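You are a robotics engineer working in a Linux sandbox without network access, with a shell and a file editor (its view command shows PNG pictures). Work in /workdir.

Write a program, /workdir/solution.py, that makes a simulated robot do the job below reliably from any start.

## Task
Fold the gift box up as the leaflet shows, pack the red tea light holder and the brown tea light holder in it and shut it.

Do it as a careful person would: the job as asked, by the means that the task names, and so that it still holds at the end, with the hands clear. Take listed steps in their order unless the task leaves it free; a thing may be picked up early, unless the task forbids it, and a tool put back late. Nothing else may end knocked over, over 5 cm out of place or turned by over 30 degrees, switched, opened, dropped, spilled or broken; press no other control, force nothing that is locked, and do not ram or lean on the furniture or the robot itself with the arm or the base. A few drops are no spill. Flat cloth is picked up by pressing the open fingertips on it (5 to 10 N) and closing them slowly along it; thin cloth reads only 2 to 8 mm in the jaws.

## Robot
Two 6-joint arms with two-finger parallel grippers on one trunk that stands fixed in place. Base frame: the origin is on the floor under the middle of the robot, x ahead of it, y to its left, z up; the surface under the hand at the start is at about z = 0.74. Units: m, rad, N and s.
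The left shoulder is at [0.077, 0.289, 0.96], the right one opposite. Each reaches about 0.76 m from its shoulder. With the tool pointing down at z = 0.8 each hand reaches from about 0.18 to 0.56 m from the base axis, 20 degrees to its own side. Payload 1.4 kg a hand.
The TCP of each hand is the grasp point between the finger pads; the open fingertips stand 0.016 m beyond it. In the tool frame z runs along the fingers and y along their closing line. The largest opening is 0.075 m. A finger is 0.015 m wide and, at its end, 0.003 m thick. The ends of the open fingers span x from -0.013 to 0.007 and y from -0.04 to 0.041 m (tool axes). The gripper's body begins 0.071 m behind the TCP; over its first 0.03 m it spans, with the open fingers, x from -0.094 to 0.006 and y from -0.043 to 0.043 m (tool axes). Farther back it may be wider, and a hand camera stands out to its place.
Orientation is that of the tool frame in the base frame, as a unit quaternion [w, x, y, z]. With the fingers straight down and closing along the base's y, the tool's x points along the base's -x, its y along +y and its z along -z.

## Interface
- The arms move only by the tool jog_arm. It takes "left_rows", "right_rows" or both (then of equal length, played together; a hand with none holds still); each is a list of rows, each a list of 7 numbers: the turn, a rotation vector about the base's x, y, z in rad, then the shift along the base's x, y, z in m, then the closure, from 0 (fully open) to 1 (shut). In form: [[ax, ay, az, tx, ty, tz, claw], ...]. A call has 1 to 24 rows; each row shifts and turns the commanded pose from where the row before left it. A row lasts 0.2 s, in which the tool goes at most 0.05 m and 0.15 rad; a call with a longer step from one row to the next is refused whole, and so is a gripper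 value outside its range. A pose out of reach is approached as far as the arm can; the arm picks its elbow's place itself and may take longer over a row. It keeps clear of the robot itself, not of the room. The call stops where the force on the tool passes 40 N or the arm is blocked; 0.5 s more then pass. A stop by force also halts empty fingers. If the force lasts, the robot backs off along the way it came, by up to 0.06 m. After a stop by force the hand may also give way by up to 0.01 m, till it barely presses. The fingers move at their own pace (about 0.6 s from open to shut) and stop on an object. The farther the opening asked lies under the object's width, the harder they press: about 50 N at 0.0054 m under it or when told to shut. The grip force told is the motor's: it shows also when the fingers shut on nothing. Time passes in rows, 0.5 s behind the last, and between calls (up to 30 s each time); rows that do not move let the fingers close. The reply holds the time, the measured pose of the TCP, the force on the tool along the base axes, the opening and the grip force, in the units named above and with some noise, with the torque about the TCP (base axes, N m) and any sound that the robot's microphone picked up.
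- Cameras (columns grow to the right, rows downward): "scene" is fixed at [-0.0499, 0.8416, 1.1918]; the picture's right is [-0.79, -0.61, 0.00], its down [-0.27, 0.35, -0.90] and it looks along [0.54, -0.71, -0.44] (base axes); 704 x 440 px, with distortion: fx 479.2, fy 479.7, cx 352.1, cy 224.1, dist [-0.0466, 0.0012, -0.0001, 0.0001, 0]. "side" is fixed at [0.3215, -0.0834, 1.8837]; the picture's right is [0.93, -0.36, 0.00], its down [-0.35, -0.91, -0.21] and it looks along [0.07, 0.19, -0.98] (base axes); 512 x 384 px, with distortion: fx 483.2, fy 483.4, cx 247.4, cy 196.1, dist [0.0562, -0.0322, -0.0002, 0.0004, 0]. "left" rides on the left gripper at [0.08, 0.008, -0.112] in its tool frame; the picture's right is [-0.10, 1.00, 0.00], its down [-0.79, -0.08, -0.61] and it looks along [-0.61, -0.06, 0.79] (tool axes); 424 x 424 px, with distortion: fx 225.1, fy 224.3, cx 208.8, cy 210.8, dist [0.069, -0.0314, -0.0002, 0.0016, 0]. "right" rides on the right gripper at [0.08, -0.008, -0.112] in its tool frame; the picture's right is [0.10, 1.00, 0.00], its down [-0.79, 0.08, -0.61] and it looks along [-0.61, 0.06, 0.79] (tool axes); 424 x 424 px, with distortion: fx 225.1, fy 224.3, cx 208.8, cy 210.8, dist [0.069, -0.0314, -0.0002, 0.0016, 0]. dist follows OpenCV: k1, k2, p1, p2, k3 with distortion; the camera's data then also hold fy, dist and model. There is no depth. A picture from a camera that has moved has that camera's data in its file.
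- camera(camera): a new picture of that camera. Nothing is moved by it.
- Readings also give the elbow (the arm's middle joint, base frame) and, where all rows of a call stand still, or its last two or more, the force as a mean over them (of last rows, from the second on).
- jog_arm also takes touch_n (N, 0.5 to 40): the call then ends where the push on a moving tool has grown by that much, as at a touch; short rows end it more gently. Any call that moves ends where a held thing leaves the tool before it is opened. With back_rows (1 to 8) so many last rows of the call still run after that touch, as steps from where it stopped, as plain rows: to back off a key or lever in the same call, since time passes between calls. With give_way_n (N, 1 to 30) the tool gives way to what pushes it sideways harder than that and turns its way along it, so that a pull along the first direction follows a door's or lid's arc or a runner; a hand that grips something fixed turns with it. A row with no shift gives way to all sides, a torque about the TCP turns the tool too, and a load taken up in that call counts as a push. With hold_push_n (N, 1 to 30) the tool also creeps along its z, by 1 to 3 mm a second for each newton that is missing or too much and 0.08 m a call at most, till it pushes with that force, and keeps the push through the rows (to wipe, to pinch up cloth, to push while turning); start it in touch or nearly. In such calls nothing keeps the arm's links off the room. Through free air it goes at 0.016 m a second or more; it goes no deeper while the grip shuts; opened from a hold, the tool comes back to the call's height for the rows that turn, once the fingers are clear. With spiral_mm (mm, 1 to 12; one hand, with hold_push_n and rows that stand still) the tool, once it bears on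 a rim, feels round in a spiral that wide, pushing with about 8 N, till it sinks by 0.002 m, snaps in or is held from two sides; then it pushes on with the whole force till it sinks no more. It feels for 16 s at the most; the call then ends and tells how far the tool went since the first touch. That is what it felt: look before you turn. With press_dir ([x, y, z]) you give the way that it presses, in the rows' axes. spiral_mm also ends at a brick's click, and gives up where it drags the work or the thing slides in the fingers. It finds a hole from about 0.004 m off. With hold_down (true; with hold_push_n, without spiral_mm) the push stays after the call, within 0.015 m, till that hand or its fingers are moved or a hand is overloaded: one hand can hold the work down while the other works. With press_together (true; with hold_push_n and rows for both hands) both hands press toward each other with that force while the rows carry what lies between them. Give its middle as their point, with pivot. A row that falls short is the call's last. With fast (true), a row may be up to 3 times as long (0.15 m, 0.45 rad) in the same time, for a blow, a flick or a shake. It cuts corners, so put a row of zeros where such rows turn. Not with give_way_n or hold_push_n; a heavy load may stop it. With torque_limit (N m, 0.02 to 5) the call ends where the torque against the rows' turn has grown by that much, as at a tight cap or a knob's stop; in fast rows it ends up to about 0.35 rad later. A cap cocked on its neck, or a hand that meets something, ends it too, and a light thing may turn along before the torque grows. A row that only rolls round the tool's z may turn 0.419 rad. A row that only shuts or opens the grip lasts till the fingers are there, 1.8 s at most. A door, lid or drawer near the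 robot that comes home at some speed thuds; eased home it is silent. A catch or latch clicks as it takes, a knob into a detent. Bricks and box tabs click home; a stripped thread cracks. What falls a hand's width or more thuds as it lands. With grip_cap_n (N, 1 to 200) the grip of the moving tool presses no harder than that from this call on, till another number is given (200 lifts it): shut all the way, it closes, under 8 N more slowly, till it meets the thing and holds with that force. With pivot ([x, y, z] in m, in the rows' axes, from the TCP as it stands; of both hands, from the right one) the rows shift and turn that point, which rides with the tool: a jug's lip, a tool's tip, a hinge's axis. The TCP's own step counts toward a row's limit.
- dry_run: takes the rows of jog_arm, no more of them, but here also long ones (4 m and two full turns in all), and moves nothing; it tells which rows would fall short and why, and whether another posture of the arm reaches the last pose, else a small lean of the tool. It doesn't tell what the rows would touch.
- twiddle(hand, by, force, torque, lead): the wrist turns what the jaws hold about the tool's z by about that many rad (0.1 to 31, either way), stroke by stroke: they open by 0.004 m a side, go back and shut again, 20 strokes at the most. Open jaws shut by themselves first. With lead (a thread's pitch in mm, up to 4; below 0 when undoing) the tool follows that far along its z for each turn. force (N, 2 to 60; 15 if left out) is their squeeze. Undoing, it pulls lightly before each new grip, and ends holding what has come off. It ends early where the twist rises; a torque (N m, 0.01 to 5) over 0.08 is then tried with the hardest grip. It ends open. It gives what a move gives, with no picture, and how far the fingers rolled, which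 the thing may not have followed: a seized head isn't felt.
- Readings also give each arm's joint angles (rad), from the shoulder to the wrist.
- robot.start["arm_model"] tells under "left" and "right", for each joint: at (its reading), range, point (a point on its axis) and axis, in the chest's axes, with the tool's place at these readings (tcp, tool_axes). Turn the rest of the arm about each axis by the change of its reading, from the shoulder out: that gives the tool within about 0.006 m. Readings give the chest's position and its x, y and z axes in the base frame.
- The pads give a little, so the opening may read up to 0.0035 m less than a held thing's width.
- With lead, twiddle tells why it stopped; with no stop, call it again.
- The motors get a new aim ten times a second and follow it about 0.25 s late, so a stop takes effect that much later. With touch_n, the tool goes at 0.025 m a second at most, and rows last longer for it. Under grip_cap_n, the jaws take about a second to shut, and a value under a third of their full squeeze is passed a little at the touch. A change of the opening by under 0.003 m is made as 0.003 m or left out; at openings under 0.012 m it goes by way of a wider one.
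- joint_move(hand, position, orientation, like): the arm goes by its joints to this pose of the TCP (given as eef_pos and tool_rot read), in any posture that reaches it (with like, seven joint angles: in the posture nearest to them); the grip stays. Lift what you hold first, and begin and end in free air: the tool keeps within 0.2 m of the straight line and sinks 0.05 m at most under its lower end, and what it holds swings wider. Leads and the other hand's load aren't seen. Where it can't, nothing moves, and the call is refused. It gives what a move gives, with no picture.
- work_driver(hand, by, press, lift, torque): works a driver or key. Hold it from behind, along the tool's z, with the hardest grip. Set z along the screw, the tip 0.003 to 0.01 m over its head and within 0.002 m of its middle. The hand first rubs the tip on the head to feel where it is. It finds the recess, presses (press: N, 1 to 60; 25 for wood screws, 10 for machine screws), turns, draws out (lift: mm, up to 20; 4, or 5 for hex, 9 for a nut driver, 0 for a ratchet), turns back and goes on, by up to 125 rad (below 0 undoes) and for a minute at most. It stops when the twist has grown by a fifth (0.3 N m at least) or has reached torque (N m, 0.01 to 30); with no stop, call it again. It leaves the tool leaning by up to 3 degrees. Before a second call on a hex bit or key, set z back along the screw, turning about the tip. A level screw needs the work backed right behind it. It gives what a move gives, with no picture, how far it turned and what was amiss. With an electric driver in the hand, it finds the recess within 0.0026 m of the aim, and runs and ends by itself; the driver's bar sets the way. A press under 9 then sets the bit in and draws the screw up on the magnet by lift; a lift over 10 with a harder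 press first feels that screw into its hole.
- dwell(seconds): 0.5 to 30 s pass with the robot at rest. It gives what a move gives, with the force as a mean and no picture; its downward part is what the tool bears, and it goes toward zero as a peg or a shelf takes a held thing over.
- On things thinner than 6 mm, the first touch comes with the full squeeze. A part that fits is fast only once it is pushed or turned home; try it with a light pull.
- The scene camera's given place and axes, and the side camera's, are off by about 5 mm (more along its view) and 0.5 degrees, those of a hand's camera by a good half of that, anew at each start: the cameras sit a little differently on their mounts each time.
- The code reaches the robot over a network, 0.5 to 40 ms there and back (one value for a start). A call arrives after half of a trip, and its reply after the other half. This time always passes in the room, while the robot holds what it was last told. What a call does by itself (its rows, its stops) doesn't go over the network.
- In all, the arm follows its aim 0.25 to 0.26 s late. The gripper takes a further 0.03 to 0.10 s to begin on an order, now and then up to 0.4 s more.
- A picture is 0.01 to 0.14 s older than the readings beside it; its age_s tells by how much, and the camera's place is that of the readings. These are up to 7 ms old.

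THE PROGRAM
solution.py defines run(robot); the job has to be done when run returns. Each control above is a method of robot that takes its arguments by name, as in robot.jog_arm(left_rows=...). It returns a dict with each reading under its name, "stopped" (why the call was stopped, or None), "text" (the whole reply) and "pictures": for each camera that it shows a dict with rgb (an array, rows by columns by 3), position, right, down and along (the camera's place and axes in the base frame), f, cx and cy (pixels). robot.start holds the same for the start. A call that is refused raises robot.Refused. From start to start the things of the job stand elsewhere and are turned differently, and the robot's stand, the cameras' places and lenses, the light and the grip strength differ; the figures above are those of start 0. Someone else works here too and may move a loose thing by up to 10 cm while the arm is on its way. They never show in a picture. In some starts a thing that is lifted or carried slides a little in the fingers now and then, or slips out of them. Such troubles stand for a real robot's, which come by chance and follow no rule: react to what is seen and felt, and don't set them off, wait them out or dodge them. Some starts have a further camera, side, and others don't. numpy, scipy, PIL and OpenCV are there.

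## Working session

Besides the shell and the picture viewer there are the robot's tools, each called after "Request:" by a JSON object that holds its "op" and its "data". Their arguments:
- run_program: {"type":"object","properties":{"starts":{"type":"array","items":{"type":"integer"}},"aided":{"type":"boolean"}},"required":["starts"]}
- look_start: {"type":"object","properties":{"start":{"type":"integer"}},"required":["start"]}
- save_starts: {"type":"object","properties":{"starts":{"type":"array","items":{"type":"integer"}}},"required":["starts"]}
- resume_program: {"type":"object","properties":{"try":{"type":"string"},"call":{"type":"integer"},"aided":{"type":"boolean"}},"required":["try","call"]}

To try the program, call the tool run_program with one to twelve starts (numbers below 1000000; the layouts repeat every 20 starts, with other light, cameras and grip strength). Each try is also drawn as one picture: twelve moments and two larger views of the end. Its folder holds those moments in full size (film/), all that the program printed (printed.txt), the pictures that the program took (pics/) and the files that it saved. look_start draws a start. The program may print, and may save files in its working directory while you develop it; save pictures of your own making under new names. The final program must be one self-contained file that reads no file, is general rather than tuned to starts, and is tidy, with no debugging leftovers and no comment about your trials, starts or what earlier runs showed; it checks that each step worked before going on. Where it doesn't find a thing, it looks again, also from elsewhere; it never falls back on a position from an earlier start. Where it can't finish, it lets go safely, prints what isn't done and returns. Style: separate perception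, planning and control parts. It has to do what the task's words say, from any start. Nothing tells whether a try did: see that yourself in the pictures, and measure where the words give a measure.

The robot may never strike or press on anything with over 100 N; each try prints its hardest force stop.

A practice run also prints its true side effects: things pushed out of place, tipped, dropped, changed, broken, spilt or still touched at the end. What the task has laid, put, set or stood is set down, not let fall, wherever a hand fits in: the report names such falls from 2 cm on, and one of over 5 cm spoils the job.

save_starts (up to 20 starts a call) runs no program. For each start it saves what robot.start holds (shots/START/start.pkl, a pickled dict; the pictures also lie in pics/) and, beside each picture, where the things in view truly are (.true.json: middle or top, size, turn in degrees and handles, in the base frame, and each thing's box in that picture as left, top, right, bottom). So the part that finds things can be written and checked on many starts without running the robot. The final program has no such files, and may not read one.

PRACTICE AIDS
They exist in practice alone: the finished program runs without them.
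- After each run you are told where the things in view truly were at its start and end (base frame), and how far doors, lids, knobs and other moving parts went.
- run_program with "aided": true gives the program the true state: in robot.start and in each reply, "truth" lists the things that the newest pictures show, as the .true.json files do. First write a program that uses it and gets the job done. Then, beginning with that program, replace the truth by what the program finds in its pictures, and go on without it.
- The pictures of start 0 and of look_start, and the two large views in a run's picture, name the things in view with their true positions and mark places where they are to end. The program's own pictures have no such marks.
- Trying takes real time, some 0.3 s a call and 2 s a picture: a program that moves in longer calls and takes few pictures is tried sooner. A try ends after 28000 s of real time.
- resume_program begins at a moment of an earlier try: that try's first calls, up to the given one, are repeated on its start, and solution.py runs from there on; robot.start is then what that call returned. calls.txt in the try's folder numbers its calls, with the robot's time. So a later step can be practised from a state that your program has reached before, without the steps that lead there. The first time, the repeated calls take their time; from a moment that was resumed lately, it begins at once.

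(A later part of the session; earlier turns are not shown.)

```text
truly, at the start (base frame, m): gift box middle [0.285, 0.052, 0.741], turned 20.0 degrees; tea light holder middle [0.197, -0.238, 0.749], turned 79.0 degrees; gift box inside top [0.285, 0.053, 0.743], turned 20.0 degrees; tea light holder middle [0.354, -0.233, 0.749], turned 151.0 degrees; gift box front wall middle [0.321, -0.048, 0.741], turned to -0.0 degrees (shut 90.0, open 0.0); gift box wall top middle [0.33, -0.074, 0.741], turned to -0.0 degrees (shut 90.0, open 0.0); gift box left side middle [0.181, 0.015, 0.741], turned to 0.0 degrees (shut 90.0, open 0.0); gift box left front ear middle [0.217, -0.087, 0.741], turned to -0.0 degrees (shut 90.0, open 0.0); gift box inner wall middle [0.339, -0.099, 0.741], turned to 0.0 degrees (shut 90.0, open 0.0); gift box right side middle [0.39, 0.088, 0.741], turned to 0.0 degrees (shut 90.0, open 0.0); gift box right front ear middle [0.425, -0.013, 0.741], turned to -0.0 degrees (shut 90.0, open 0.0); gift box back wall middle [0.25, 0.151, 0.741], turned to -0.0 degrees (shut 90.0, open 0.0); gift box leaflet middle [0.533, 0.052, 0.887], turned -90.0 degrees; mill head middle [0.335, -0.393, 0.759], turned -90.0 degrees; gift box left back ear middle [0.146, 0.114, 0.741], turned to 0.0 degrees (shut 90.0, open 0.0); maple band middle [0.225, -0.393, 0.746], turned -90.0 degrees
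truly, at the end (base frame, m): gift box middle [0.297, -0.081, 0.741], turned -14.0 degrees; tea light holder middle [0.254, -0.065, 0.752], turned 79.0 degrees; gift box inside top [0.298, -0.079, 0.743], turned -14.0 degrees; tea light holder middle [0.329, -0.088, 0.752], turned 32.0 degrees; gift box back wall middle [0.317, -0.002, 0.766], turned to 90.3 degrees (shut 90.0, open 0.0); gift box left back ear middle [0.258, 0.01, 0.766], turned to 89.8 degrees (shut 90.0, open 0.0); gift box right back ear middle [0.374, -0.019, 0.766], turned to 89.8 degrees (shut 90.0, open 0.0); gift box lid middle [0.298, -0.076, 0.787], turned to 91.6 degrees (shut 90.0, open 0.0); gift box left lid wing middle [0.219, -0.059, 0.768], turned to 92.7 degrees (shut 90.0, open 0.0); gift box right lid wing middle [0.376, -0.098, 0.768], turned to 96.1 degrees (shut 90.0, open 0.0); gift box left side middle [0.213, -0.06, 0.766], turned to 89.3 degrees (shut 90.0, open 0.0); mill collar middle [0.255, -0.488, 0.748], turned -90.0 degrees; gift box right side middle [0.382, -0.102, 0.766], turned to 89.3 degrees (shut 90.0, open 0.0); gift box leaflet middle [0.533, 0.052, 0.887], turned -90.0 degrees; gift box wall top middle [0.278, -0.157, 0.79], turned to 89.1 degrees (shut 90.0, open 0.0); mill knob middle [0.355, -0.488, 0.75], turned -90.0 degrees
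truly, parts that move: gift box front wall turns from 90 (shut) to 0 (open) degrees: -0 at the start, -0.2 to 90.9 on the way, 89.4 at the end; gift box wall top turns from 90 (shut) to 0 (open) degrees: -0 at the start, -0 to 113.5 on the way, 89.1 at the end; gift box left side turns from 90 (shut) to 0 (open) degrees: 0 at the start, 0 to 145.3 on the way, 89.3 at the end; gift box left front ear turns from 90 (shut) to 0 (open) degrees: -0 at the start, -25.8 to 140.3 on the way, 89.6 at the end; gift box inner wall turns from 90 (shut) to 0 (open) degrees: 0 at the start, 0 to 105.2 on the way, 90 at the end; gift box right side turns from 90 (shut) to 0 (open) degrees: 0 at the start, 0 to 146.6 on the way, 89.3 at the end; gift box right front ear turns from 90 (shut) to 0 (open) degrees: -0 at the start, -27.9 to 139.7 on the way, 89.6 at the end; gift box back wall turns from 90 (shut) to 0 (open) degrees: -0 at the start, -0.9 to 90.5 on the way, 90.3 at the end

start 68: the program ran to its end; ended at 2628 s after 1021 calls; force stops 1, the hardest at 40 N; side effects: none; picture: runs/096_start68/film.png
truly, at the start (base frame, m): gift box middle [0.249, 0.188, 0.741], turned -7.0 degrees; tea light holder middle [0.288, -0.094, 0.749], turned 89.0 degrees; gift box inside top [0.25, 0.19, 0.743], turned -7.0 degrees; tea light holder middle [0.373, 0.003, 0.749], turned 103.0 degrees; gift box back wall middle [0.262, 0.293, 0.741], turned to -0.0 degrees (shut 90.0, open 0.0); gift box inner wall middle [0.23, 0.029, 0.741], turned to 0.0 degrees (shut 90.0, open 0.0); gift box wall top middle [0.233, 0.056, 0.741], turned to -0.0 degrees (shut 90.0, open 0.0); gift box right back ear middle [0.372, 0.279, 0.741], turned to 0.0 degrees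 (shut 90.0, open 0.0); gift box front wall middle [0.237, 0.083, 0.741], turned to -0.0 degrees (shut 90.0, open 0.0); gift box right front ear middle [0.346, 0.068, 0.741], turned to -0.0 degrees (shut 90.0, open 0.0); gift box lid middle [0.274, 0.393, 0.741], turned to 0.0 degrees (shut 90.0, open 0.0); gift box right side middle [0.359, 0.175, 0.741], turned to 0.0 degrees (shut 90.0, open 0.0); gift box left back ear middle [0.152, 0.306, 0.741], turned to 0.0 degrees (shut 90.0, open 0.0); gift box right lid wing middle [0.374, 0.384, 0.741], turned to 0.0 degrees (shut 90.0, open 0.0); gift box leaflet middle [0.531, 0.255, 0.887], turned -91.0 degrees; mill head middle [0.335, -0.193, 0.759], turned -90.0 degrees
truly, at the end (base frame, m): gift box middle [0.359, 0.054, 0.741], turned -2.0 degrees; tea light holder middle [0.321, 0.055, 0.752], turned -11.0 degrees; gift box inside top [0.359, 0.056, 0.743], turned -2.0 degrees; tea light holder middle [0.401, 0.055, 0.752], turned 40.0 degrees; gift box lid middle [0.359, 0.061, 0.788], turned to 93.3 degrees (shut 90.0, open 0.0); gift box wall top middle [0.357, -0.025, 0.789], turned to 94.4 degrees (shut 90.0, open 0.0); gift box lid flap middle [0.357, -0.016, 0.768], turned to 86.3 degrees (shut 90.0, open 0.0); gift box right lid wing middle [0.438, 0.056, 0.77], turned to 97.4 degrees (shut 90.0, open 0.0); gift box inner wall middle [0.357, -0.021, 0.765], turned to 84.8 degrees (shut 90.0, open 0.0); gift box front wall middle [0.356, -0.028, 0.766], turned to 89.4 degrees (shut 90.0, open 0.0); gift box left lid wing middle [0.278, 0.06, 0.77], turned to 93.9 degrees (shut 90.0, open 0.0); gift box right side middle [0.445, 0.052, 0.766], turned to 89.7 degrees (shut 90.0, open 0.0); gift box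 right front ear middle [0.414, -0.026, 0.766], turned to 89.6 degrees (shut 90.0, open 0.0); gift box back wall middle [0.361, 0.137, 0.766], turned to 87.4 degrees (shut 90.0, open 0.0); gift box left side middle [0.272, 0.056, 0.766], turned to 89.7 degrees (shut 90.0, open 0.0); gift box left front ear middle [0.299, -0.023, 0.766], turned to 89.6 degrees (shut 90.0, open 0.0)
truly, parts that move: gift box back wall turns from 90 (shut) to 0 (open) degrees: -0 at the start, -1.3 to 90.5 on the way, 87.4 at the end; gift box inner wall turns from 90 (shut) to 0 (open) degrees: 0 at the start, 0 to 109.6 on the way, 84.8 at the end; gift box wall top turns from 90 (shut) to 0 (open) degrees: -0 at the start, -0.1 to 119.5 on the way, 94.4 at the end; gift box right back ear turns from 90 (shut) to 0 (open) degrees: 0 at the start, -27.2 to 138.2 on the way, 89.4 at the end; gift box front wall turns from 90 (shut) to 0 (open) degrees: -0 at the start, -0.2 to 91.1 on the way, 89.4 at the end; gift box right front ear turns from 90 (shut) to 0 (open) degrees: -0 at the start, -27.2 to 139.6 on the way, 89.6 at the end; gift box lid turns from 90 (shut) to 0 (open) degrees: 0 at the start, -0.3 to 93.3 on the way, 93.3 at the end; gift box right side turns from 90 (shut) to 0 (open) degrees: 0 at the start, 0 to 145.8 on the way, 89.7 at the end

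start 69: the program ran to its end; ended at 2206 s after 846 calls; force stops 0; side effects: none; picture: runs/096_start69/film.png
truly, at the start (base frame, m): gift box middle [0.334, 0.186, 0.741], turned -8.0 degrees; tea light holder middle [0.246, -0.05, 0.749], turned -122.0 degrees; gift box inside top [0.334, 0.188, 0.743], turned -8.0 degrees; tea light holder middle [0.456, -0.096, 0.749], turned -74.0 degrees; mill foot middle [0.455, -0.458, 0.827], turned -90.0 degrees; gift box back wall middle [0.348, 0.291, 0.741], turned to -0.0 degrees (shut 90.0, open 0.0); pepper mill leaflet middle [0.583, -0.458, 0.887], turned -90.0 degrees; gift box left back ear middle [0.239, 0.306, 0.741], turned to 0.0 degrees (shut 90.0, open 0.0); mill knob middle [0.405, -0.338, 0.75], turned -90.0 degrees; gift box left side middle [0.224, 0.202, 0.741], turned to 0.0 degrees (shut 90.0, open 0.0); mill collar middle [0.305, -0.338, 0.748], turned -90.0 degrees; gift box lid middle [0.362, 0.39, 0.741], turned to 0.0 degrees (shut 90.0, open 0.0); gift box right back ear middle [0.458, 0.275, 0.741], turned to 0.0 degrees (shut 90.0, open 0.0); gift box right side middle [0.443, 0.171, 0.741], turned to 0.0 degrees (shut 90.0, open 0.0); gift box left lid wing middle [0.263, 0.408, 0.741], turned to 0.0 degrees (shut 90.0, open 0.0); gift box front wall middle [0.319, 0.081, 0.741], turned to -0.0 degrees (shut 90.0, open 0.0)
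truly, at the end (base frame, m): gift box middle [0.408, 0.063, 0.741], turned 1.0 degrees; tea light holder middle [0.365, 0.068, 0.752], turned -149.0 degrees; gift box inside top [0.408, 0.064, 0.743], turned 1.0 degrees; tea light holder middle [0.442, 0.047, 0.752], turned 151.0 degrees; gift box lid middle [0.408, 0.069, 0.786], turned to 94.7 degrees (shut 90.0, open 0.0); gift box left lid wing middle [0.327, 0.066, 0.768], turned to 93.9 degrees (shut 90.0, open 0.0); gift box left side middle [0.322, 0.062, 0.766], turned to 89.6 degrees (shut 90.0, open 0.0); gift box left back ear middle [0.348, 0.14, 0.766], turned to 89.4 degrees (shut 90.0, open 0.0); gift box back wall middle [0.407, 0.145, 0.766], turned to 87.6 degrees (shut 90.0, open 0.0); gift box wall top middle [0.409, -0.016, 0.789], turned to 93.5 degrees (shut 90.0, open 0.0); gift box lid flap middle [0.409, -0.008, 0.764], turned to 85.0 degrees (shut 90.0, open 0.0); gift box inner wall middle [0.409, -0.012, 0.765], turned to 85.6 degrees (shut 90.0, open 0.0); gift box right back ear middle [0.467, 0.142, 0.766], turned to 89.4 degrees (shut 90.0, open 0.0); gift box left front ear middle [0.352, -0.017, 0.766], turned to 89.6 degrees (shut 90.0, open 0.0); gift box right lid wing middle [0.488, 0.068, 0.768], turned to 98.2 degrees (shut 90.0, open 0.0); gift box front wall middle [0.409, -0.019, 0.766], turned to 89.4 degrees (shut 90.0, open 0.0)
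truly, parts that move: gift box back wall turns from 90 (shut) to 0 (open) degrees: -0 at the start, -1.6 to 90.5 on the way, 87.6 at the end; gift box left back ear turns from 90 (shut) to 0 (open) degrees: 0 at the start, -24.9 to 139.6 on the way, 89.4 at the end; gift box left side turns from 90 (shut) to 0 (open) degrees: 0 at the start, 0 to 145 on the way, 89.6 at the end; gift box lid turns from 90 (shut) to 0 (open) degrees: 0 at the start, -0.4 to 94.7 on the way, 94.7 at the end; gift box right back ear turns from 90 (shut) to 0 (open) degrees: 0 at the start, -28 to 139.9 on the way, 89.4 at the end; gift box right side turns from 90 (shut) to 0 (open) degrees: 0 at the start, 0 to 146.7 on the way, 89.6 at the end; gift box left lid wing turns from 90 (shut) to 0 (open) degrees: 0 at the start, 0 to 156.8 on the way, 93.9 at the end; gift box front wall turns from 90 (shut) to 0 (open) degrees: -0 at the start, -0.1 to 90.7 on the way, 89.4 at the end

start 70: the program ran to its end; ended at 2516 s after 981 calls; force stops 1, the hardest at 40 N; side effects: none; picture: runs/096_start70/film.png
truly, at the start (base frame, m): gift box middle [0.28, 0.261, 0.741], turned 2.0 degrees; tea light holder middle [0.249, -0.044, 0.749], turned -63.0 degrees; gift box inside top [0.28, 0.263, 0.743], turned 2.0 degrees; tea light holder middle [0.464, -0.034, 0.749], turned 18.0 degrees; mill foot middle [0.405, -0.408, 0.827], turned -90.0 degrees; mill knob middle [0.355, -0.288, 0.75], turned -90.0 degrees; gift box back wall middle [0.277, 0.367, 0.741], turned to -0.0 degrees (shut 90.0, open 0.0); gift box right back ear middle [0.388, 0.369, 0.741], turned to 0.0 degrees (shut 90.0, open 0.0); mill collar middle [0.255, -0.288, 0.748],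 turned -90.0 degrees; pepper mill leaflet middle [0.533, -0.408, 0.887], turned -90.0 degrees; gift box right lid wing middle [0.375, 0.473, 0.741], turned to 0.0 degrees (shut 90.0, open 0.0); gift box lid middle [0.275, 0.467, 0.741], turned to 0.0 degrees (shut 90.0, open 0.0); gift box right side middle [0.391, 0.264, 0.741], turned to 0.0 degrees (shut 90.0, open 0.0); gift box leaflet middle [0.533, 0.252, 0.887], turned -90.0 degrees; mill head middle [0.335, -0.193, 0.759], turned -90.0 degrees; gift box left back ear middle [0.167, 0.363, 0.741], turned to 0.0 degrees (shut 90.0, open 0.0)
truly, at the end (base frame, m): gift box middle [0.351, 0.149, 0.742], turned 0.0 degrees; tea light holder middle [0.313, 0.148, 0.752], turned 149.0 degrees; gift box inside top [0.351, 0.15, 0.743], turned 0.0 degrees; tea light holder middle [0.396, 0.15, 0.752], turned -11.0 degrees; gift box wall top middle [0.351, 0.07, 0.789], turned to 92.7 degrees (shut 90.0, open 0.0); gift box front wall middle [0.351, 0.067, 0.766], turned to 89.4 degrees (shut 90.0, open 0.0); gift box inner wall middle [0.351, 0.074, 0.766], turned to 86.5 degrees (shut 90.0, open 0.0); gift box right front ear middle [0.409, 0.07, 0.766], turned to 89.6 degrees (shut 90.0, open 0.0); gift box left front ear middle [0.294, 0.07, 0.766], turned to 89.6 degrees (shut 90.0, open 0.0); gift box right side middle [0.438, 0.149, 0.766], turned to 89.5 degrees (shut 90.0, open 0.0); gift box left side middle [0.265, 0.148, 0.766], turned to 89.5 degrees (shut 90.0, open 0.0); gift box right back ear middle [0.412, 0.232, 0.766], turned to 79.1 degrees (shut 90.0, open 0.0); gift box left back ear middle [0.29, 0.235, 0.766], turned to 71.7 degrees (shut 90.0, open 0.0); gift box back wall middle [0.351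, 0.254, 0.741], turned to -0.0 degrees (shut 90.0, open 0.0); gift box leaflet middle [0.533, 0.252, 0.887], turned -90.0 degrees; mill head middle [0.335, -0.193, 0.759], turned -90.0 degrees
truly, parts that move: gift box back wall turns from 90 (shut) to 0 (open) degrees: -0 at the start, -3.2 to 0.5 on the way, -0 at the end; gift box right back ear turns from 90 (shut) to 0 (open) degrees: 0 at the start, -28 to 139.9 on the way, 79.1 at the end; gift box right lid wing turns from 90 (shut) to 0 (open) degrees: 0 at the start, 0 to 163 on the way, 94.4 at the end; gift box lid turns from 90 (shut) to 0 (open) degrees: 0 at the start, -2 to 61.2 on the way, 32.8 at the end; gift box right side turns from 90 (shut) to 0 (open) degrees: 0 at the start, 0 to 146.7 on the way, 89.5 at the end; gift box left back ear turns from 90 (shut) to 0 (open) degrees: 0 at the start, -30.2 to 139.8 on the way, 71.7 at the end; gift box left lid wing turns from 90 (shut) to 0 (open) degrees: 0 at the start, 0 to 160.5 on the way, 93 at the end; gift box left side turns from 90 (shut) to 0 (open) degrees: 0 at the start, 0 to 147.2 on the way, 89.5 at the end

start 72: the program ran to its end; ended at 1908 s after 698 calls; force stops 0; side effects: none; picture: runs/096_start72/film.png
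truly, at the start (base frame, m): gift box middle [0.321, -0.036, 0.741], turned -5.0 degrees; tea light holder middle [0.281, -0.3, 0.749], turned -21.0 degrees; gift box inside top [0.321, -0.035, 0.743], turned -5.0 degrees; tea light holder middle [0.558, -0.246, 0.749], turned -75.0 degrees; gift box left side middle [0.211, -0.028, 0.741], turned to 0.0 degrees (shut 90.0, open 0.0); gift box back wall middle [0.329, 0.069, 0.741], turned to -0.0 degrees (shut 90.0, open 0.0); gift box left back ear middle [0.219, 0.077, 0.741], turned to 0.0 degrees (shut 90.0, open 0.0); gift box front wall middle [0.313, -0.142, 0.741], turned to -0.0 degrees (shut 90.0, open 0.0); gift box inner wall middle [0.308, -0.196, 0.741], turned to 0.0 degrees (shut 90.0, open 0.0); gift box left front ear middle [0.202, -0.135, 0.741], turned to -0.0 degrees (shut 90.0, open 0.0); gift box right side middle [0.431, -0.045, 0.741], turned to 0.0 degrees (shut 90.0, open 0.0); gift box right back ear middle [0.439, 0.06, 0.741], turned to 0.0 degrees (shut 90.0, open 0.0); gift box lid middle [0.337, 0.169, 0.741], turned to 0.0 degrees (shut 90.0, open 0.0); gift box wall top middle [0.31, -0.169, 0.741], turned to -0.0 degrees (shut 90.0, open 0.0); gift box left lid wing middle [0.238, 0.18, 0.741], turned to 0.0 degrees (shut 90.0, open 0.0); maple band middle [0.275, -0.393, 0.746], turned -90.0 degrees
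truly, at the end (base frame, m): gift box middle [0.372, -0.004, 0.741], turned -1.0 degrees; tea light holder middle [0.335, -0.003, 0.752], turned -96.0 degrees; gift box inside top [0.372, -0.002, 0.743], turned -1.0 degrees; tea light holder middle [0.558, -0.246, 0.749], turned -75.0 degrees; gift box left lid wing middle [0.293, 0.149, 0.848], turned to 93.0 degrees (shut 90.0, open 0.0); gift box lid flap middle [0.375, 0.201, 0.913], turned to 59.0 degrees (shut 90.0, open 0.0); gift box lid middle [0.374, 0.16, 0.835], turned to 7.8 degrees (shut 90.0, open 0.0); gift box right lid wing middle [0.453, 0.147, 0.848], turned to 98.6 degrees (shut 90.0, open 0.0); gift box left back ear middle [0.313, 0.077, 0.766], turned to 85.9 degrees (shut 90.0, open 0.0); gift box left side middle [0.285, -0.003, 0.766], turned to 89.5 degrees (shut 90.0, open 0.0); gift box back wall middle [0.373, 0.095, 0.758], turned to 43.6 degrees (shut 90.0, open 0.0); gift box right back ear middle [0.433, 0.075, 0.766], turned to 85.9 degrees (shut 90.0, open 0.0); gift box wall top middle [0.371, -0.083, 0.789], turned to 92.4 degrees (shut 90.0, open 0.0); gift box right front ear middle [0.428, -0.083, 0.766], turned to 89.6 degrees (shut 90.0, open 0.0); gift box left front ear middle [0.313, -0.081, 0.766], turned to 89.6 degrees (shut 90.0, open 0.0); gift box inner wall middle [0.371, -0.079, 0.766], turned to 86.7 degrees (shut 90.0, open 0.0)
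truly, parts that move: gift box left side turns from 90 (shut) to 0 (open) degrees: 0 at the start, 0 to 143.3 on the way, 89.5 at the end; gift box back wall turns from 90 (shut) to 0 (open) degrees: -0 at the start, -0.4 to 90.5 on the way, 43.6 at the end; gift box left back ear turns from 90 (shut) to 0 (open) degrees: 0 at the start, -20.3 to 139.9 on the way, 85.9 at the end; gift box front wall turns from 90 (shut) to 0 (open) degrees: -0 at the start, -0.2 to 90.7 on the way, 89.4 at the end; gift box inner wall turns from 90 (shut) to 0 (open) degrees: 0 at the start, -0.1 to 108 on the way, 86.7 at the end; gift box left front ear turns from 90 (shut) to 0 (open) degrees: -0 at the start, -20.4 to 140.2 on the way, 89.6 at the end; gift box right side turns from 90 (shut) to 0 (open) degrees: 0 at the start, 0 to 146.6 on the way, 89.5 at the end; gift box right back ear turns from 90 (shut) to 0 (open) degrees: 0 at the start, -27.9 to 140.5 on the way, 85.9 at the end

start 75: the program ran to its end; ended at 2074 s after 794 calls; force stops 0; side effects: none; picture: runs/096_start75/film.png
truly, at the start (base frame, m): gift box middle [0.368, 0.016, 0.741], turned 3.0 degrees; tea light holder middle [0.296, -0.259, 0.749], turned -158.0 degrees; gift box inside top [0.368, 0.017, 0.743], turned 3.0 degrees; tea light holder middle [0.489, -0.215, 0.749], turned 74.0 degrees; pyramid post middle [0.39, 0.442, 0.8], turned -90.0 degrees; pyramid post middle [0.39, 0.502, 0.8], turned -90.0 degrees; turned tree middle [0.295, 0.477, 0.765], turned -90.0 degrees; gift box lid flap middle [0.351, 0.317, 0.741], turned to 0.0 degrees (shut 90.0, open 0.0); turned tree middle [0.295, 0.537, 0.765], turned -90.0 degrees; pyramid post middle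 [0.39, 0.562, 0.8], turned -90.0 degrees; turned tree middle [0.295, 0.597, 0.765], turned -90.0 degrees; pyramid post middle [0.39, 0.622, 0.8], turned -90.0 degrees; gift box lid middle [0.356, 0.222, 0.741], turned to 0.0 degrees (shut 90.0, open 0.0); gift box left lid wing middle [0.256, 0.219, 0.741], turned to 0.0 degrees (shut 90.0, open 0.0); gift box inner wall middle [0.377, -0.144, 0.741], turned to 0.0 degrees (shut 90.0, open 0.0); top cross middle [0.492, 0.492, 0.745], turned -90.0 degrees
truly, at the end (base frame, m): gift box middle [0.34, -0.092, 0.742], turned -13.0 degrees; tea light holder middle [0.296, -0.259, 0.749], turned -158.0 degrees; gift box inside top [0.341, -0.09, 0.743], turned -13.0 degrees; tea light holder middle [0.489, -0.215, 0.749], turned 74.0 degrees; gift box lid flap middle [0.399, 0.156, 0.844], turned to 67.1 degrees (shut 90.0, open 0.0); gift box left lid wing middle [0.305, 0.108, 0.8], turned to 94.2 degrees (shut 90.0, open 0.0); gift box lid middle [0.385, 0.097, 0.783], turned to 32.9 degrees (shut 90.0, open 0.0); gift box right lid wing middle [0.462, 0.071, 0.8], turned to 93.8 degrees (shut 90.0, open 0.0); gift box wall top middle [0.322, -0.169, 0.79], turned to 90.2 degrees (shut 90.0, open 0.0); gift box inner wall middle [0.323, -0.165, 0.766], turned to 88.9 degrees (shut 90.0, open 0.0); gift box front wall middle [0.321, -0.172, 0.766], turned to 89.4 degrees (shut 90.0, open 0.0); pyramid post middle [0.39, 0.442, 0.8], turned -90.0 degrees; gift box back wall middle [0.365, 0.011, 0.741], turned to -0.0 degrees (shut 90.0, open 0.0); gift box right front ear middle [0.378, -0.182, 0.766], turned to 89.6 degrees (shut 90.0, open 0.0); gift box left front ear middle [0.266, -0.155, 0.766], turned to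 89.6 degrees (shut 90.0, open 0.0); gift box left back ear middle [0.301, 0.004, 0.766], turned to 76.9 degrees (shut 90.0, open 0.0)
truly, parts that move: gift box lid flap turns from 90 (shut) to 0 (open) degrees: 0 at the start, 0 to 114.8 on the way, 67.1 at the end; gift box lid turns from 90 (shut) to 0 (open) degrees: 0 at the start, -1.3 to 72.5 on the way, 32.9 at the end; gift box left lid wing turns from 90 (shut) to 0 (open) degrees: 0 at the start, 0 to 159.4 on the way, 94.2 at the end; gift box inner wall turns from 90 (shut) to 0 (open) degrees: 0 at the start, 0 to 110.5 on the way, 88.9 at the end; gift box wall top turns from 90 (shut) to 0 (open) degrees: -0 at the start, -0.1 to 106.1 on the way, 90.2 at the end; gift box left front ear turns from 90 (shut) to 0 (open) degrees: -0 at the start, -25.3 to 139.7 on the way, 89.6 at the end; gift box front wall turns from 90 (shut) to 0 (open) degrees: -0 at the start, -0.2 to 90.7 on the way, 89.4 at the end; gift box left side turns from 90 (shut) to 0 (open) degrees: 0 at the start, 0 to 145.1 on the way, 89.2 at the end

start 76: the program ran to its end; ended at 2129 s after 833 calls; force stops 0; side effects: none; picture: runs/096_start76/film.png
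truly, at the start (base frame, m): gift box middle [0.411, -0.018, 0.741], turned 19.0 degrees; tea light holder middle [0.388, -0.309, 0.749], turned 144.0 degrees; gift box inside top [0.41, -0.017, 0.743], turned 19.0 degrees; tea light holder middle [0.286, -0.263, 0.749], turned 14.0 degrees; pyramid post middle [0.39, 0.442, 0.8], turned -90.0 degrees; pyramid post middle [0.39, 0.502, 0.8], turned -90.0 degrees; turned tree middle [0.295, 0.477, 0.765], turned -90.0 degrees; gift box left front ear middle [0.341, -0.155, 0.741], turned to -0.0 degrees (shut 90.0, open 0.0); gift box lid flap middle [0.314, 0.268, 0.741], turned to 0.0 degrees (shut 90.0, open 0.0); maple band middle [0.325, -0.393, 0.746], turned -90.0 degrees; turned tree middle [0.295, 0.537, 0.765], turned -90.0 degrees; pyramid post middle [0.39, 0.562, 0.8], turned -90.0 degrees; mill head middle [0.435, -0.393, 0.759], turned -90.0 degrees; gift box inner wall middle [0.462, -0.17, 0.741], turned to 0.0 degrees (shut 90.0, open 0.0); gift box wall top middle [0.454, -0.144, 0.741], turned to -0.0 degrees (shut 90.0, open 0.0); gift box front wall middle [0.445, -0.118, 0.741], turned to -0.0 degrees (shut 90.0, open 0.0)
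truly, at the end (base frame, m): gift box middle [0.39, 0.021, 0.742], turned 0.0 degrees; tea light holder middle [0.349, 0.018, 0.752], turned -170.0 degrees; gift box inside top [0.39, 0.023, 0.743], turned 0.0 degrees; tea light holder middle [0.418, 0.024, 0.752], turned -108.0 degrees; mill collar middle [0.355, -0.488, 0.748], turned -90.0 degrees; gift box left back ear middle [0.329, 0.108, 0.766], turned to 70.5 degrees (shut 90.0, open 0.0); gift box right back ear middle [0.45, 0.103, 0.766], turned to 82.6 degrees (shut 90.0, open 0.0); gift box wall top middle [0.39, -0.057, 0.789], turned to 94.2 degrees (shut 90.0, open 0.0); gift box left side middle [0.303, 0.021, 0.766], turned to 89.7 degrees (shut 90.0, open 0.0); gift box left lid wing middle [0.31, 0.208, 0.8], turned to 93.9 degrees (shut 90.0, open 0.0); gift box right side middle [0.477, 0.021, 0.766], turned to 89.8 degrees (shut 90.0, open 0.0); gift box right lid wing middle [0.471, 0.208, 0.8], turned to 95.2 degrees (shut 90.0, open 0.0); gift box lid flap middle [0.39, 0.277, 0.843], turned to 65.4 degrees (shut 90.0, open 0.0); gift box lid middle [0.39, 0.215, 0.783], turned to 32.4 degrees (shut 90.0, open 0.0); maple band middle [0.325, -0.393, 0.746], turned -90.0 degrees; gift box back wall middle [0.39, 0.127, 0.741], turned to -0.0 degrees (shut 90.0, open 0.0)
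truly, parts that move: gift box left front ear turns from 90 (shut) to 0 (open) degrees: -0 at the start, -22.1 to 139.7 on the way, 89.6 at the end; gift box lid flap turns from 90 (shut) to 0 (open) degrees: 0 at the start, 0 to 111.4 on the way, 65.4 at the end; gift box inner wall turns from 90 (shut) to 0 (open) degrees: 0 at the start, 0 to 108.9 on the way, 85 at the end; gift box wall top turns from 90 (shut) to 0 (open) degrees: -0 at the start, -0.1 to 106.8 on the way, 94.2 at the end; gift box front wall turns from 90 (shut) to 0 (open) degrees: -0 at the start, -0.2 to 90.6 on the way, 89.4 at the end; gift box left side turns from 90 (shut) to 0 (open) degrees: 0 at the start, 0 to 143.9 on the way, 89.7 at the end; gift box lid turns from 90 (shut) to 0 (open) degrees: 0 at the start, -1.5 to 64 on the way, 32.4 at the end; gift box right lid wing turns from 90 (shut) to 0 (open) degrees: 0 at the start, 0 to 159.2 on the way, 95.2 at the end

start 77: the program ran to its end; ended at 2093 s after 729 calls; force stops 0; side effects: none; picture: runs/096_start77/film.png
truly, at the start (base frame, m): gift box middle [0.377, -0.007, 0.741], turned 18.0 degrees; tea light holder middle [0.337, -0.318, 0.749], turned 89.0 degrees; gift box inside top [0.377, -0.005, 0.743], turned 18.0 degrees; tea light holder middle [0.532, -0.251, 0.749], turned -24.0 degrees; gift box left back ear middle [0.24, 0.06, 0.741], turned to 0.0 degrees (shut 90.0, open 0.0); maple band middle [0.325, -0.393, 0.746], turned -90.0 degrees; mill head middle [0.435, -0.393, 0.759], turned -90.0 degrees; gift box back wall middle [0.345, 0.094, 0.741], turned to -0.0 degrees (shut 90.0, open 0.0); gift box inner wall middle [0.426, -0.159, 0.741], turned to 0.0 degrees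 (shut 90.0, open 0.0); gift box left front ear middle [0.305, -0.143, 0.741], turned to -0.0 degrees (shut 90.0, open 0.0); gift box left side middle [0.272, -0.041, 0.741], turned to 0.0 degrees (shut 90.0, open 0.0); gift box wall top middle [0.418, -0.134, 0.741], turned to -0.0 degrees (shut 90.0, open 0.0); gift box left lid wing middle [0.218, 0.162, 0.741], turned to 0.0 degrees (shut 90.0, open 0.0); gift box lid middle [0.314, 0.19, 0.741], turned to -0.0 degrees (shut 90.0, open 0.0); gift box front wall middle [0.41, -0.108, 0.741], turned to -0.0 degrees (shut 90.0, open 0.0); mill collar middle [0.355, -0.488, 0.748], turned -90.0 degrees
truly, at the end (base frame, m): gift box middle [0.392, -0.006, 0.742], turned -16.0 degrees; tea light holder middle [0.337, -0.318, 0.749], turned 89.0 degrees; gift box inside top [0.392, -0.004, 0.743], turned -16.0 degrees; tea light holder middle [0.532, -0.251, 0.749], turned -24.0 degrees; mill collar middle [0.355, -0.488, 0.748], turned -90.0 degrees; gift box left back ear middle [0.358, 0.095, 0.766], turned to 70.7 degrees (shut 90.0, open 0.0); gift box wall top middle [0.37, -0.081, 0.789], turned to 91.6 degrees (shut 90.0, open 0.0); gift box left side middle [0.309, 0.018, 0.766], turned to 89.7 degrees (shut 90.0, open 0.0); gift box left lid wing middle [0.367, 0.194, 0.802], turned to 96.6 degrees (shut 90.0, open 0.0); maple band middle [0.325, -0.393, 0.746], turned -90.0 degrees; gift box right back ear middle [0.474, 0.059, 0.766], turned to 75.8 degrees (shut 90.0, open 0.0); gift box lid flap middle [0.463, 0.237, 0.848], turned to 61.8 degrees (shut 90.0, open 0.0); gift box lid middle [0.446, 0.179, 0.785], turned to 34.8 degrees (shut 90.0, open 0.0); gift box right side middle [0.475, -0.03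, 0.766], turned to 89.6 degrees (shut 90.0, open 0.0); gift box right lid wing middle [0.52, 0.149, 0.802], turned to 96.6 degrees (shut 90.0, open 0.0); gift box inner wall middle [0.371, -0.078, 0.766], turned to 87.5 degrees (shut 90.0, open 0.0)
truly, parts that move: gift box left back ear turns from 90 (shut) to 0 (open) degrees: 0 at the start, -25 to 139.5 on the way, 70.7 at the end; gift box back wall turns from 90 (shut) to 0 (open) degrees: -0 at the start, -2.5 to 0.8 on the way, -0 at the end; gift box inner wall turns from 90 (shut) to 0 (open) degrees: 0 at the start, 0 to 109.2 on the way, 87.5 at the end; gift box left front ear turns from 90 (shut) to 0 (open) degrees: -0 at the start, -25 to 140 on the way, 89.6 at the end; gift box left side turns from 90 (shut) to 0 (open) degrees: 0 at the start, 0 to 145 on the way, 89.7 at the end; gift box wall top turns from 90 (shut) to 0 (open) degrees: -0 at the start, -0 to 107.4 on the way, 91.6 at the end; gift box left lid wing turns from 90 (shut) to 0 (open) degrees: 0 at the start, 0 to 161.3 on the way, 96.6 at the end; gift box lid turns from 90 (shut) to 0 (open) degrees: -0 at the start, -1.4 to 60.2 on the way, 34.8 at the end

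start 78: the program ran to its end; ended at 2145 s after 807 calls; force stops 1, the hardest at 40 N; side effects: none; picture: runs/096_start78/film.png
truly, at the start (base frame, m): gift box middle [0.334, 0.097, 0.741], turned 33.0 degrees; tea light holder middle [0.339, -0.146, 0.749], turned -133.0 degrees; gift box inside top [0.334, 0.098, 0.743], turned 33.0 degrees; tea light holder middle [0.245, -0.201, 0.749], turned -9.0 degrees; gift box left side middle [0.241, 0.037, 0.741], turned to 0.0 degrees (shut 90.0, open 0.0); gift box left back ear middle [0.185, 0.126, 0.741], turned to 0.0 degrees (shut 90.0, open 0.0); gift box left front ear middle [0.299, -0.053, 0.741], turned to -0.0 degrees (shut 90.0, open 0.0); gift box back wall middle [0.278, 0.186, 0.741], turned to -0.0 degrees (shut 90.0, open 0.0); gift box front wall middle [0.391, 0.007, 0.741], turned to -0.0 degrees (shut 90.0, open 0.0); gift box wall top middle [0.406, -0.016, 0.741], turned to -0.0 degrees (shut 90.0, open 0.0); gift box inner wall middle [0.421, -0.038, 0.741], turned to -0.0 degrees (shut 90.0, open 0.0); gift box right side middle [0.428, 0.156, 0.741], turned to 0.0 degrees (shut 90.0, open 0.0); gift box left lid wing middle [0.137, 0.219, 0.741], turned to 0.0 degrees (shut 90.0, open 0.0); gift box right back ear middle [0.371, 0.245, 0.741], turned to 0.0 degrees (shut 90.0, open 0.0); gift box lid middle [0.224, 0.271, 0.741], turned to -0.0 degrees (shut 90.0, open 0.0); gift box right front ear middle [0.485, 0.066, 0.741], turned to -0.0 degrees (shut 90.0, open 0.0)
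truly, at the end (base frame, m): gift box middle [0.364, 0.001, 0.741], turned 1.0 degrees; tea light holder middle [0.326, 0.003, 0.752], turned -103.0 degrees; gift box inside top [0.364, 0.003, 0.743], turned 1.0 degrees; tea light holder middle [0.397, 0.005, 0.752], turned 80.0 degrees; gift box lid middle [0.364, 0.008, 0.788], turned to 93.4 degrees (shut 90.0, open 0.0); gift box back wall middle [0.362, 0.084, 0.766], turned to 87.5 degrees (shut 90.0, open 0.0); gift box right back ear middle [0.422, 0.081, 0.766], turned to 89.4 degrees (shut 90.0, open 0.0); gift box right lid wing middle [0.444, 0.007, 0.77], turned to 96.5 degrees (shut 90.0, open 0.0); gift box left back ear middle [0.303, 0.078, 0.766], turned to 89.4 degrees (shut 90.0, open 0.0); gift box right side middle [0.451, 0.003, 0.766], turned to 89.6 degrees (shut 90.0, open 0.0); gift box wall top middle [0.366, -0.078, 0.789], turned to 93.8 degrees (shut 90.0, open 0.0); gift box left lid wing middle [0.283, 0.003, 0.77], turned to 94.0 degrees (shut 90.0, open 0.0); gift box left side middle [0.278, -0.001, 0.766], turned to 89.6 degrees (shut 90.0, open 0.0); gift box lid flap middle [0.366, -0.069, 0.767], turned to 86.2 degrees (shut 90.0, open 0.0); gift box inner wall middle [0.366, -0.074, 0.765], turned to 85.3 degrees (shut 90.0, open 0.0); gift box front wall middle [0.366, -0.081, 0.766], turned to 89.4 degrees (shut 90.0, open 0.0)
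truly, parts that move: gift box left side turns from 90 (shut) to 0 (open) degrees: 0 at the start, 0 to 145.4 on the way, 89.6 at the end; gift box left back ear turns from 90 (shut) to 0 (open) degrees: 0 at the start, -26.1 to 139.4 on the way, 89.4 at the end; gift box left front ear turns from 90 (shut) to 0 (open) degrees: -0 at the start, -26.2 to 140.1 on the way, 89.6 at the end; gift box back wall turns from 90 (shut) to 0 (open) degrees: -0 at the start, -0.4 to 90.5 on the way, 87.5 at the end; gift box front wall turns from 90 (shut) to 0 (open) degrees: -0 at the start, -0.2 to 90.8 on the way, 89.4 at the end; gift box wall top turns from 90 (shut) to 0 (open) degrees: -0 at the start, -0.1 to 111.4 on the way, 93.8 at the end; gift box inner wall turns from 90 (shut) to 0 (open) degrees: -0 at the start, -0 to 110.2 on the way, 85.3 at the end; gift box right side turns from 90 (shut) to 0 (open) degrees: 0 at the start, 0 to 146.9 on the way, 89.6 at the end
```

```bash
cd /workdir; for s in 62 64 70 75 76 77 63; do echo == $s; sed -n '/MARK P /,/MARK B /p' runs/096_start$s/out.txt | sed -E 's/ (L|R|LF|RF|F|T|I)(8[0-9]|9[0-9])\??\b//g; s/\[ +/[/g; s/ +/ /g; s/\.[0-9]([] ])/\1/g' | cut -c1-170 | head -16; done
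```

```text
== 62
801 === MARK P t 2095 RB82 LB74 LW92 P67 RW95 (370, 184, 1, -2.0, 0)
801 slide left Pinch(name='near side', flip=-1, pitch=0, along=0) [384. 98.] 0 0 | l [11 194 142] F[0 0 0] f1 w75 g0 |? RB82? LB74??? LW92 P67 RW95
803 look l q0.81/0.99 j[1 3 -1] T=84(94) I=92(85) LF=96~(90) RF=76(90) err [-8 10 2]
812 look l q0.90/0.95 j[-1 -2 -2] T=85(94) I=92(85) LF=75~(90) RF=77(90) err [-2 11 3]
812 plan left 0 Swing(flip=1, pitch=-12, along=30, roll=-42) [4. -22. 1] | l [5 -21 132] F[0 0 0] f3 w74 g0 | RB82 LB74 LW92? P67? RW95?
815 look r q0.74/0.97 j[-1 -2 1] T=85(94) I=92(85) LF=98~(90) RF=77(90) err [-2 12 3]
821 look l q0.79/0.94 j[-2 1 4] T=85(94) I=93(85) P=63(67) LF=99~(90) RF=77(90) err [-2 11 2]
827 lifted | l [-28 201 157] F[-1 0 3] f3 w2 g29 | RB82 LB76 D48 LW92 P50 RW95?
830 look l q0.70/0.90 j[1 -3 0] T=85(94) I=93(85) B=12~(0) LF=88~(90) RF=77(90) err [-2 12 2]
834 pushed | l [-28 33 174] F[0 -1 -1] f6 w75 g0 | RB82 LB76 D32 LW92 P59? RW95?
839 look l q0.74/0.96 j[0 2 -4] T=85(94) I=93(85) B=42(-0) D=5(32) LF=79~(90) RF=77(90) RW=75~(95) err [-2 12 3]
839 look l q0.82/0.94 j[0 1 -4] T=85(94) I=93(85) B=20(-0) D=2(32) LF=78~(90) RF=77(90) err [-1 13 3]
839 plan left 0 Swing(flip=1, pitch=-12, along=30, roll=-42) [4. -22. 1] | l [-16 51 234] F[0 0 0] f10 w75 g0 | RB82 LB76 D32 LW92? P68? RW95
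842 look r q0.68/0.95 j[2 -1 0] T=85(94) I=93(85) B=18~(-0) D=2(32) LF=99~(90) RF=78(90) err [-3 14 3]
848 look l q0.31/0.76 j[0 0 0] T=85(94) I=93(85) B=18~(0) D=2(32) P=63(68) LF=99~(90) RF=78(90) err [-3 14 3]
848 HITCH the box was not recognised | l [-37 309 52] F[0 0 0] f2 w26 g0 | RB82 LB76 D32 LW92? P68 RW95?
== 64
829 === MARK P t 2239 RB79 RW96 LB71 P64 LW92 (301, 200, 1, -14.0, 0)
829 slide left Pinch(name='front wall', flip=-1, pitch=0, along=0) [348. 65.] -0 0 | l [22 149 137] F[0 0 0] f4 w75 g0 | RB79? RW96? LB71?? P64 LW92
831 look l q0.85/0.97 j[-1 2 -1] T=86(92) LF=77(90) RF=84(90) err [-9 -4 -1]
838 look l q0.89/0.96 j[-5 2 0] T=87(92) LF=77(90) RF=84(90) err [-8 -7 -1]
838 plan left 0 Swing(flip=1, pitch=-12, along=30, roll=-42) [4. -22. 1] | l [-28 -70 131] F[0 0 0] f2 w75 g0 | RB79 RW96? LB71 P64? LW92?
841 look r q0.78/0.97 j[2 -3 0] T=87(92) LF=77(90) RF=83(90) err [-10 -6 -1]
847 look l q0.71/0.95 j[2 -1 1] T=86(92) P=60(64) LF=77(90) RF=83(90) err [-10 -6 -1]
853 lifted | l [-28 199 157] F[-1 1 5] f3 w2 g30 | RB79 RW96? D50 LB72 P45 LW92
856 look l q0.62/0.89 j[1 -1 0] T=86(92) B=12~(0) P=60(56) LF=77(90) RF=83(90) err [-11 -5 -1]
861 pushed | l [-31 32 173] F[0 0 0] f6 w75 g0 | RB79 RW96? D33 LB73 P56? LW92
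868 look l q0.82/0.95 j[-1 3 -3] T=87(91) B=43(-0) D=6(32) P=60(64) err [-10 -7 -1]
868 look l q0.81/0.92 j[-1 2 -3] T=87(91) B=19(-0) D=1(32) P=60(64) err [-9 -6 -1]
868 === MARK B t 2360 RB79 RW96 D32 LB73 P64 LW92 (360, 69, 0, 1.0, 0)
== 70
789 === MARK P t 2093 RB79 RW94 LB70 LW93 P63 (296, 256, 1, -16.0, 0)
789 slide left Pinch(name='front wall', flip=-1, pitch=0, along=0) [348. 131.] -0 0 | l [20 150 138] F[0 0 0] f5 w75 g0 | RB79 RW94 LB70 LW93 P63????
791 look l q0.90/0.97 j[-1 5 -1] T=85(93) I=91(86) LF=76(90) RF=84(90) err [-6 2 1]
800 look l q0.88/0.95 j[-3 3 0] T=85(93) I=91(86) LF=76(90) RF=84(90) err [-1 0 1]
800 plan left 0 Swing(flip=1, pitch=-12, along=30, roll=-42) [4. -22. 1] | l [-25 -68 131] F[0 0 0] f8 w75 g0 | RB79 RW94? LB70 LW93? P63?
803 look r q0.81/0.96 j[1 -3 -2] T=85(93) I=91(86) LF=76(90) RF=83(90) err [-2 2 1]
810 look l q0.75/0.94 j[0 -1 0] T=85(93) I=91(86) LF=76(90) RF=83(90) err [-2 2 1]
815 lifted | l [-27 200 155] F[-1 1 5] f3 w2 g28 | RB79 RW94? D52 LB71 LW93 P44
818 look l q0.66/0.90 j[2 -2 0] T=85(93) I=91(86) B=12~(0) P=59(54) LF=76(90) RF=83(90) err [-3 2 0]
823 pushed | l [-30 31. 170] F[-1 2 1] f1 w75 g0 | RB79 RW94? D34 LB72 LW93 P54?
830 look l q0.88/0.95 j[-2 0 -5] T=86(93) B=43(-0) D=6(34) err [-3 2 1]
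830 look l q0.80/0.93 j[-2 0 -5] T=86(93) B=18(-0) D=2(34) err [-3 3 0]
830 === MARK B t 2228 RB79 RW94 D34 LB72 LW93 P63 (352, 125, 1, 0.0, 0)
== 75
691 === MARK P t 1813 P67 LW94 LB76 RB83 RW94 (365, 7, 1, 1.0, 0)
691 slide left Pinch(name='near side', flip=-1, pitch=0, along=0) [366. -100.] 0 0 | l [-28 177 142] F[0 0 0] f3 w75 g0 | P67 LW94??? LB76 RB83 RW94?
693 look l q0.79/0.99 j[2 3 -2] LF=112~(90) RF=80(90) err [11 -7 -1]
701 look l q0.89/0.98 j[-3 2 -1] LF=78~(90) RF=80(90) err [13 -12 0]
701 plan left 0 Swing(flip=1, pitch=-12, along=30, roll=-42) [4. -22. 1] | l [-36 -39 132] F[0 0 0] f14 w75 g0 | P67? LW94? LB76 RB83 RW94?
704 look r q0.78/0.98 j[3 -6 2] LF=99~(90) RF=80(90) err [11 -8 0]
709 look l q0.85/0.97 j[-2 -1 5] P=63(67) LF=78~(90) RF=80(90) err [12 -8 0]
716 lifted | l [-31 207 159] F[0 -1 3] f4 w2 g32 | P54 D43 LW94 LB77 RB83 RW94?
719 look l q0.82/0.96 j[0 -1 -1] B=10~(0) LF=89~(90) RF=80(90) err [11 -8 0]
723 pushed | l [-29. 32 174] F[0 0 -1] f4 w75 g0 | P60? D31 LW94? LB77 RB83 RW94
729 look r q0.88/0.99 j[1 -1 2] D=-4(31) LF=84~(90) R=82(89) RF=80(90) err [10 -5 -1]
729 look r q0.84/0.99 j[1 2 0] B=19(-0?) D=3(31) LF=83~(90) R=84(89) RF=80(90) err [10 -7 -1]
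729 plan left 0 Swing(flip=1, pitch=-12, along=30, roll=-42) [4. -22. 1] | r [-11 -49 238. ] F[0 0 0] f2 w75 g0 | P67 D31 LW94 LB77 RB83? RW94
731 look r q0.79/0.98 j[1 -3 -2] B=26(-0) LF=99~(90) R=83(89) RF=81(90) err [8 -5 -1]
738 look l q0.70/0.88 j[1 1 0] B=26(0) D=-3(31) LF=99~(90) R=83(89) RF=82(90) err [8 -5 0]
743 pushed | l [-31 33 173] F[0 1 0] f3 w75 g0 | P67? D35 LW94 LB77 RB83 RW94?
== 76
617 === MARK P t 1629 P65 RW95 LW94 LB68 RB83 (384, 26, 1, -1.0, 0)
617 slide left Pinch(name='near side', flip=-1, pitch=0, along=0) [384. -1.] -0 0 | l [12 190 145] F[0 0 0] f3 w75 g0 |? P65??? RW95 LW94 LB68 RB83?
619 look l q0.78/0.99 j[-1 1 -1] T=86(94) I=91(85) RF=81(90) err [-4 5 1]
629 look l q0.85/0.99 j[-4 -3 -1] T=87(94) I=91(85) RF=80(90) err [-2 4 2]
629 plan left 0 Swing(flip=1, pitch=-12, along=30, roll=-42) [4. -22. 1] | l [2 -21 136] F[0 0 0] f10 w75 g0 | P65? RW95? LW94? LB68 RB83
632 look r q0.77/0.97 j[-1 -2 2] T=87(94) I=91(85) RF=80(90) err [-2 6 2]
639 look l q0.87/0.95 j[1 2 4] T=86(94) I=91(85) P=61(65) RF=80(90) err [-2 5 2]
645 lifted | l [-28 205. 155] F[-1 0 6] f3 w2 g33 | P48 D51 RW95? LW94 LB70 RB83
648 look l q0.81/0.95 j[1 -2 -1] T=86(94) I=91(85) B=12~(0) P=61(57) RF=80(90) err [-2 5 2]
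652 pushed | l [-31 32 172] F[0 0 -1] f3 w75 g0 | P57? D34 RW95? LW94 LB70 RB83
657 look l q0.76/0.96 j[-1 2 -3] T=87(94) I=91(85) B=43(-0) D=6(34) RF=80(90) RW=112~(95) err [-3 4 2]
657 look l q0.93/0.99 j[-1 2 -3] T=86(94) I=91(85) B=12(-0) D=2(34) R=86(90) RF=80(90) err [-3 4 2]
657 plan left 0 Swing(flip=1, pitch=-24, along=30, roll=-42) [38 -35. 2] | l [-14 46 239] F[0 0 0] f6 w75 g0 | P66? D34 RW95 LW94? LB70 RB83
661 look r q0.78/0.98 j[-1 -2 0] T=86(94) I=90(85) B=13(-0) LF=83(90) RF=82(90) err [-2 6 2]
667 look l q0.16/0.64 j[0 0 0] T=86(94) I=90(85) D=1(34) LF=83(90) RF=82(90) err [-2 6 2]
667 HITCH the box was not recognised | l [-47 308 58] F[0 0 0] f4 w26 g0 | P66 D34 RW95? LW94 LB70? RB83
== 77
623 === MARK P t 1732 LB69 LW97 RB76 RW97 P62 (426, -39, 0, 14.0, 0)
623 slide left Pinch(name='near side', flip=-1, pitch=0, along=0) [420. -34.] 0 0 | l [13 194 144] F[0 0 0] f5 w73 g0 | LB69??? LW97? RB76 RW97 P62?
625 look l q0.78/0.99 j[0 3 -1] T=86(92) I=92(88) err [-11 -1 1]
634 look l q0.86/0.93 j[1 1 -2] T=86(92) I=92(88) err [-7 2 1]
634 plan left 0 Swing(flip=1, pitch=-24, along=30, roll=-42) [4. -22. 1] | l [-31 -38 129] F[0 0 0] f13 w74 g0 | LB69 LW97? RB76 RW97? P62?
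637 look r q0.79/0.98 j[2 -1 0] T=86(92) I=92(88) LF=83(90) RF=82(90) err [-8 2 1]
643 look l q0.79/0.94 j[0 1 5] T=86(92) I=92(88) LF=83(90) RF=82(90) err [-8 2 1]
648 lifted | l [-27 203 158] F[-2 1 4] f3 w2 g29 | LB70 LW97 D50 RB76 RW97? P46
651 look l q0.60/0.90 j[2 -2 -1] T=86(92) I=92(88) B=10~(0) LF=83(90) RF=82(90) err [-9 2 1]
656 pushed | l [-35 31 173] F[0 0 1] f5 w75 g0 | LB71 LW97 D35 RB76 RW97? P55?
663 look l q0.77/0.94 j[0 0 -4] T=86(92) I=92(88) B=29(-0) LF=79(90) R=85(90) err [-9 3 2]
663 look l q0.77/0.94 j[-2 1 -4] T=86(92) B=20(-0) LF=80(90) err [-7 1 1]
663 plan left 0 Swing(flip=1, pitch=-24, along=30, roll=-42) [4. -22. 1] | l [-58 25 233] F[0 0 0] f3 w75 g0 | LB71 LW97 D34? RB76 RW97? P62??
666 look r q0.76/0.96 j[2 1 1] T=86(92) I=92(88) B=28(-0) LF=79(90) R=85(90) RF=81(90) err [-10 3 1]
672 look l q0.27/0.76 j[0 0 0] T=86(92) I=92(88) B=28(0) LF=79(90) R=85(90) RF=81(90) err [-10 3 1]
672 HITCH the box was not recognised | l [-47. 314 52] F[0 0 0] f5 w26 g0 | LB71 LW97 D34? RB76 RW97? P62
== 63
776 === MARK P t 2214 LB83 RB83 LW92 P64 RW97 (369, 59, 1, -2.0, 0)
776 slide left Pinch(name='near side', flip=-1, pitch=0, along=0) [384. -1.] -0 0 | l [9 147 135] F[0 0 0] f2 w73 g0 | LB83 RB83 LW92????? P64 RW97
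778 look l q0.77/0.99 j[-2 5 -1] T=84(93) I=92(86) RF=83(90) err [-8 11 2]
786 look l q0.84/0.93 j[-2 -4 -1] T=85(93) I=92(86) RF=82(90) err [-3 9 2]
786 plan left 0 Swing(flip=1, pitch=-24, along=30, roll=-42) [4. -22. 1] | l [4 -23 135] F[0 0 0] f4 w74 g0 | LB83 RB83 LW92? P64? RW97?
789 look r q0.78/0.97 j[0 -3 0] T=85(93) I=92(86) RF=82(90) err [-3 10 2]
796 look l q0.84/0.90 j[-2 -2 6] T=85(93) I=92(86) P=60(64) RF=82(90) err [-3 11 2]
801 lifted | l [-28 212. 163] F[-1 -1 2] f3 w2 g30 | LB84 D24 RB84 LW92 P57 RW97?
804 look l q0.77/0.88 j[0 -2 -1] T=85(93) I=92(86) B=10~(7) RF=82(90) err [-3 12 1]
809 pushed | l [-30 34 174] F[1 -2 -1] f4 w75 g0 | B89 LB85? D22 RB90 LW92 P60 RW97?
816 look l q0.89/0.95 j[2 6 -6] T=85(93) RB=82(86) err [-4 7 2]
816 look l q0.89/0.95 j[2 6 -6] T=85(93) B=46(44) D=4(10) RB=82(86) err [-4 7 2]
816 === MARK B t 2326 B44 LB86 D10 RB86 LW92 P60 RW97 (389, -10, 0, -1.0, 0)
```

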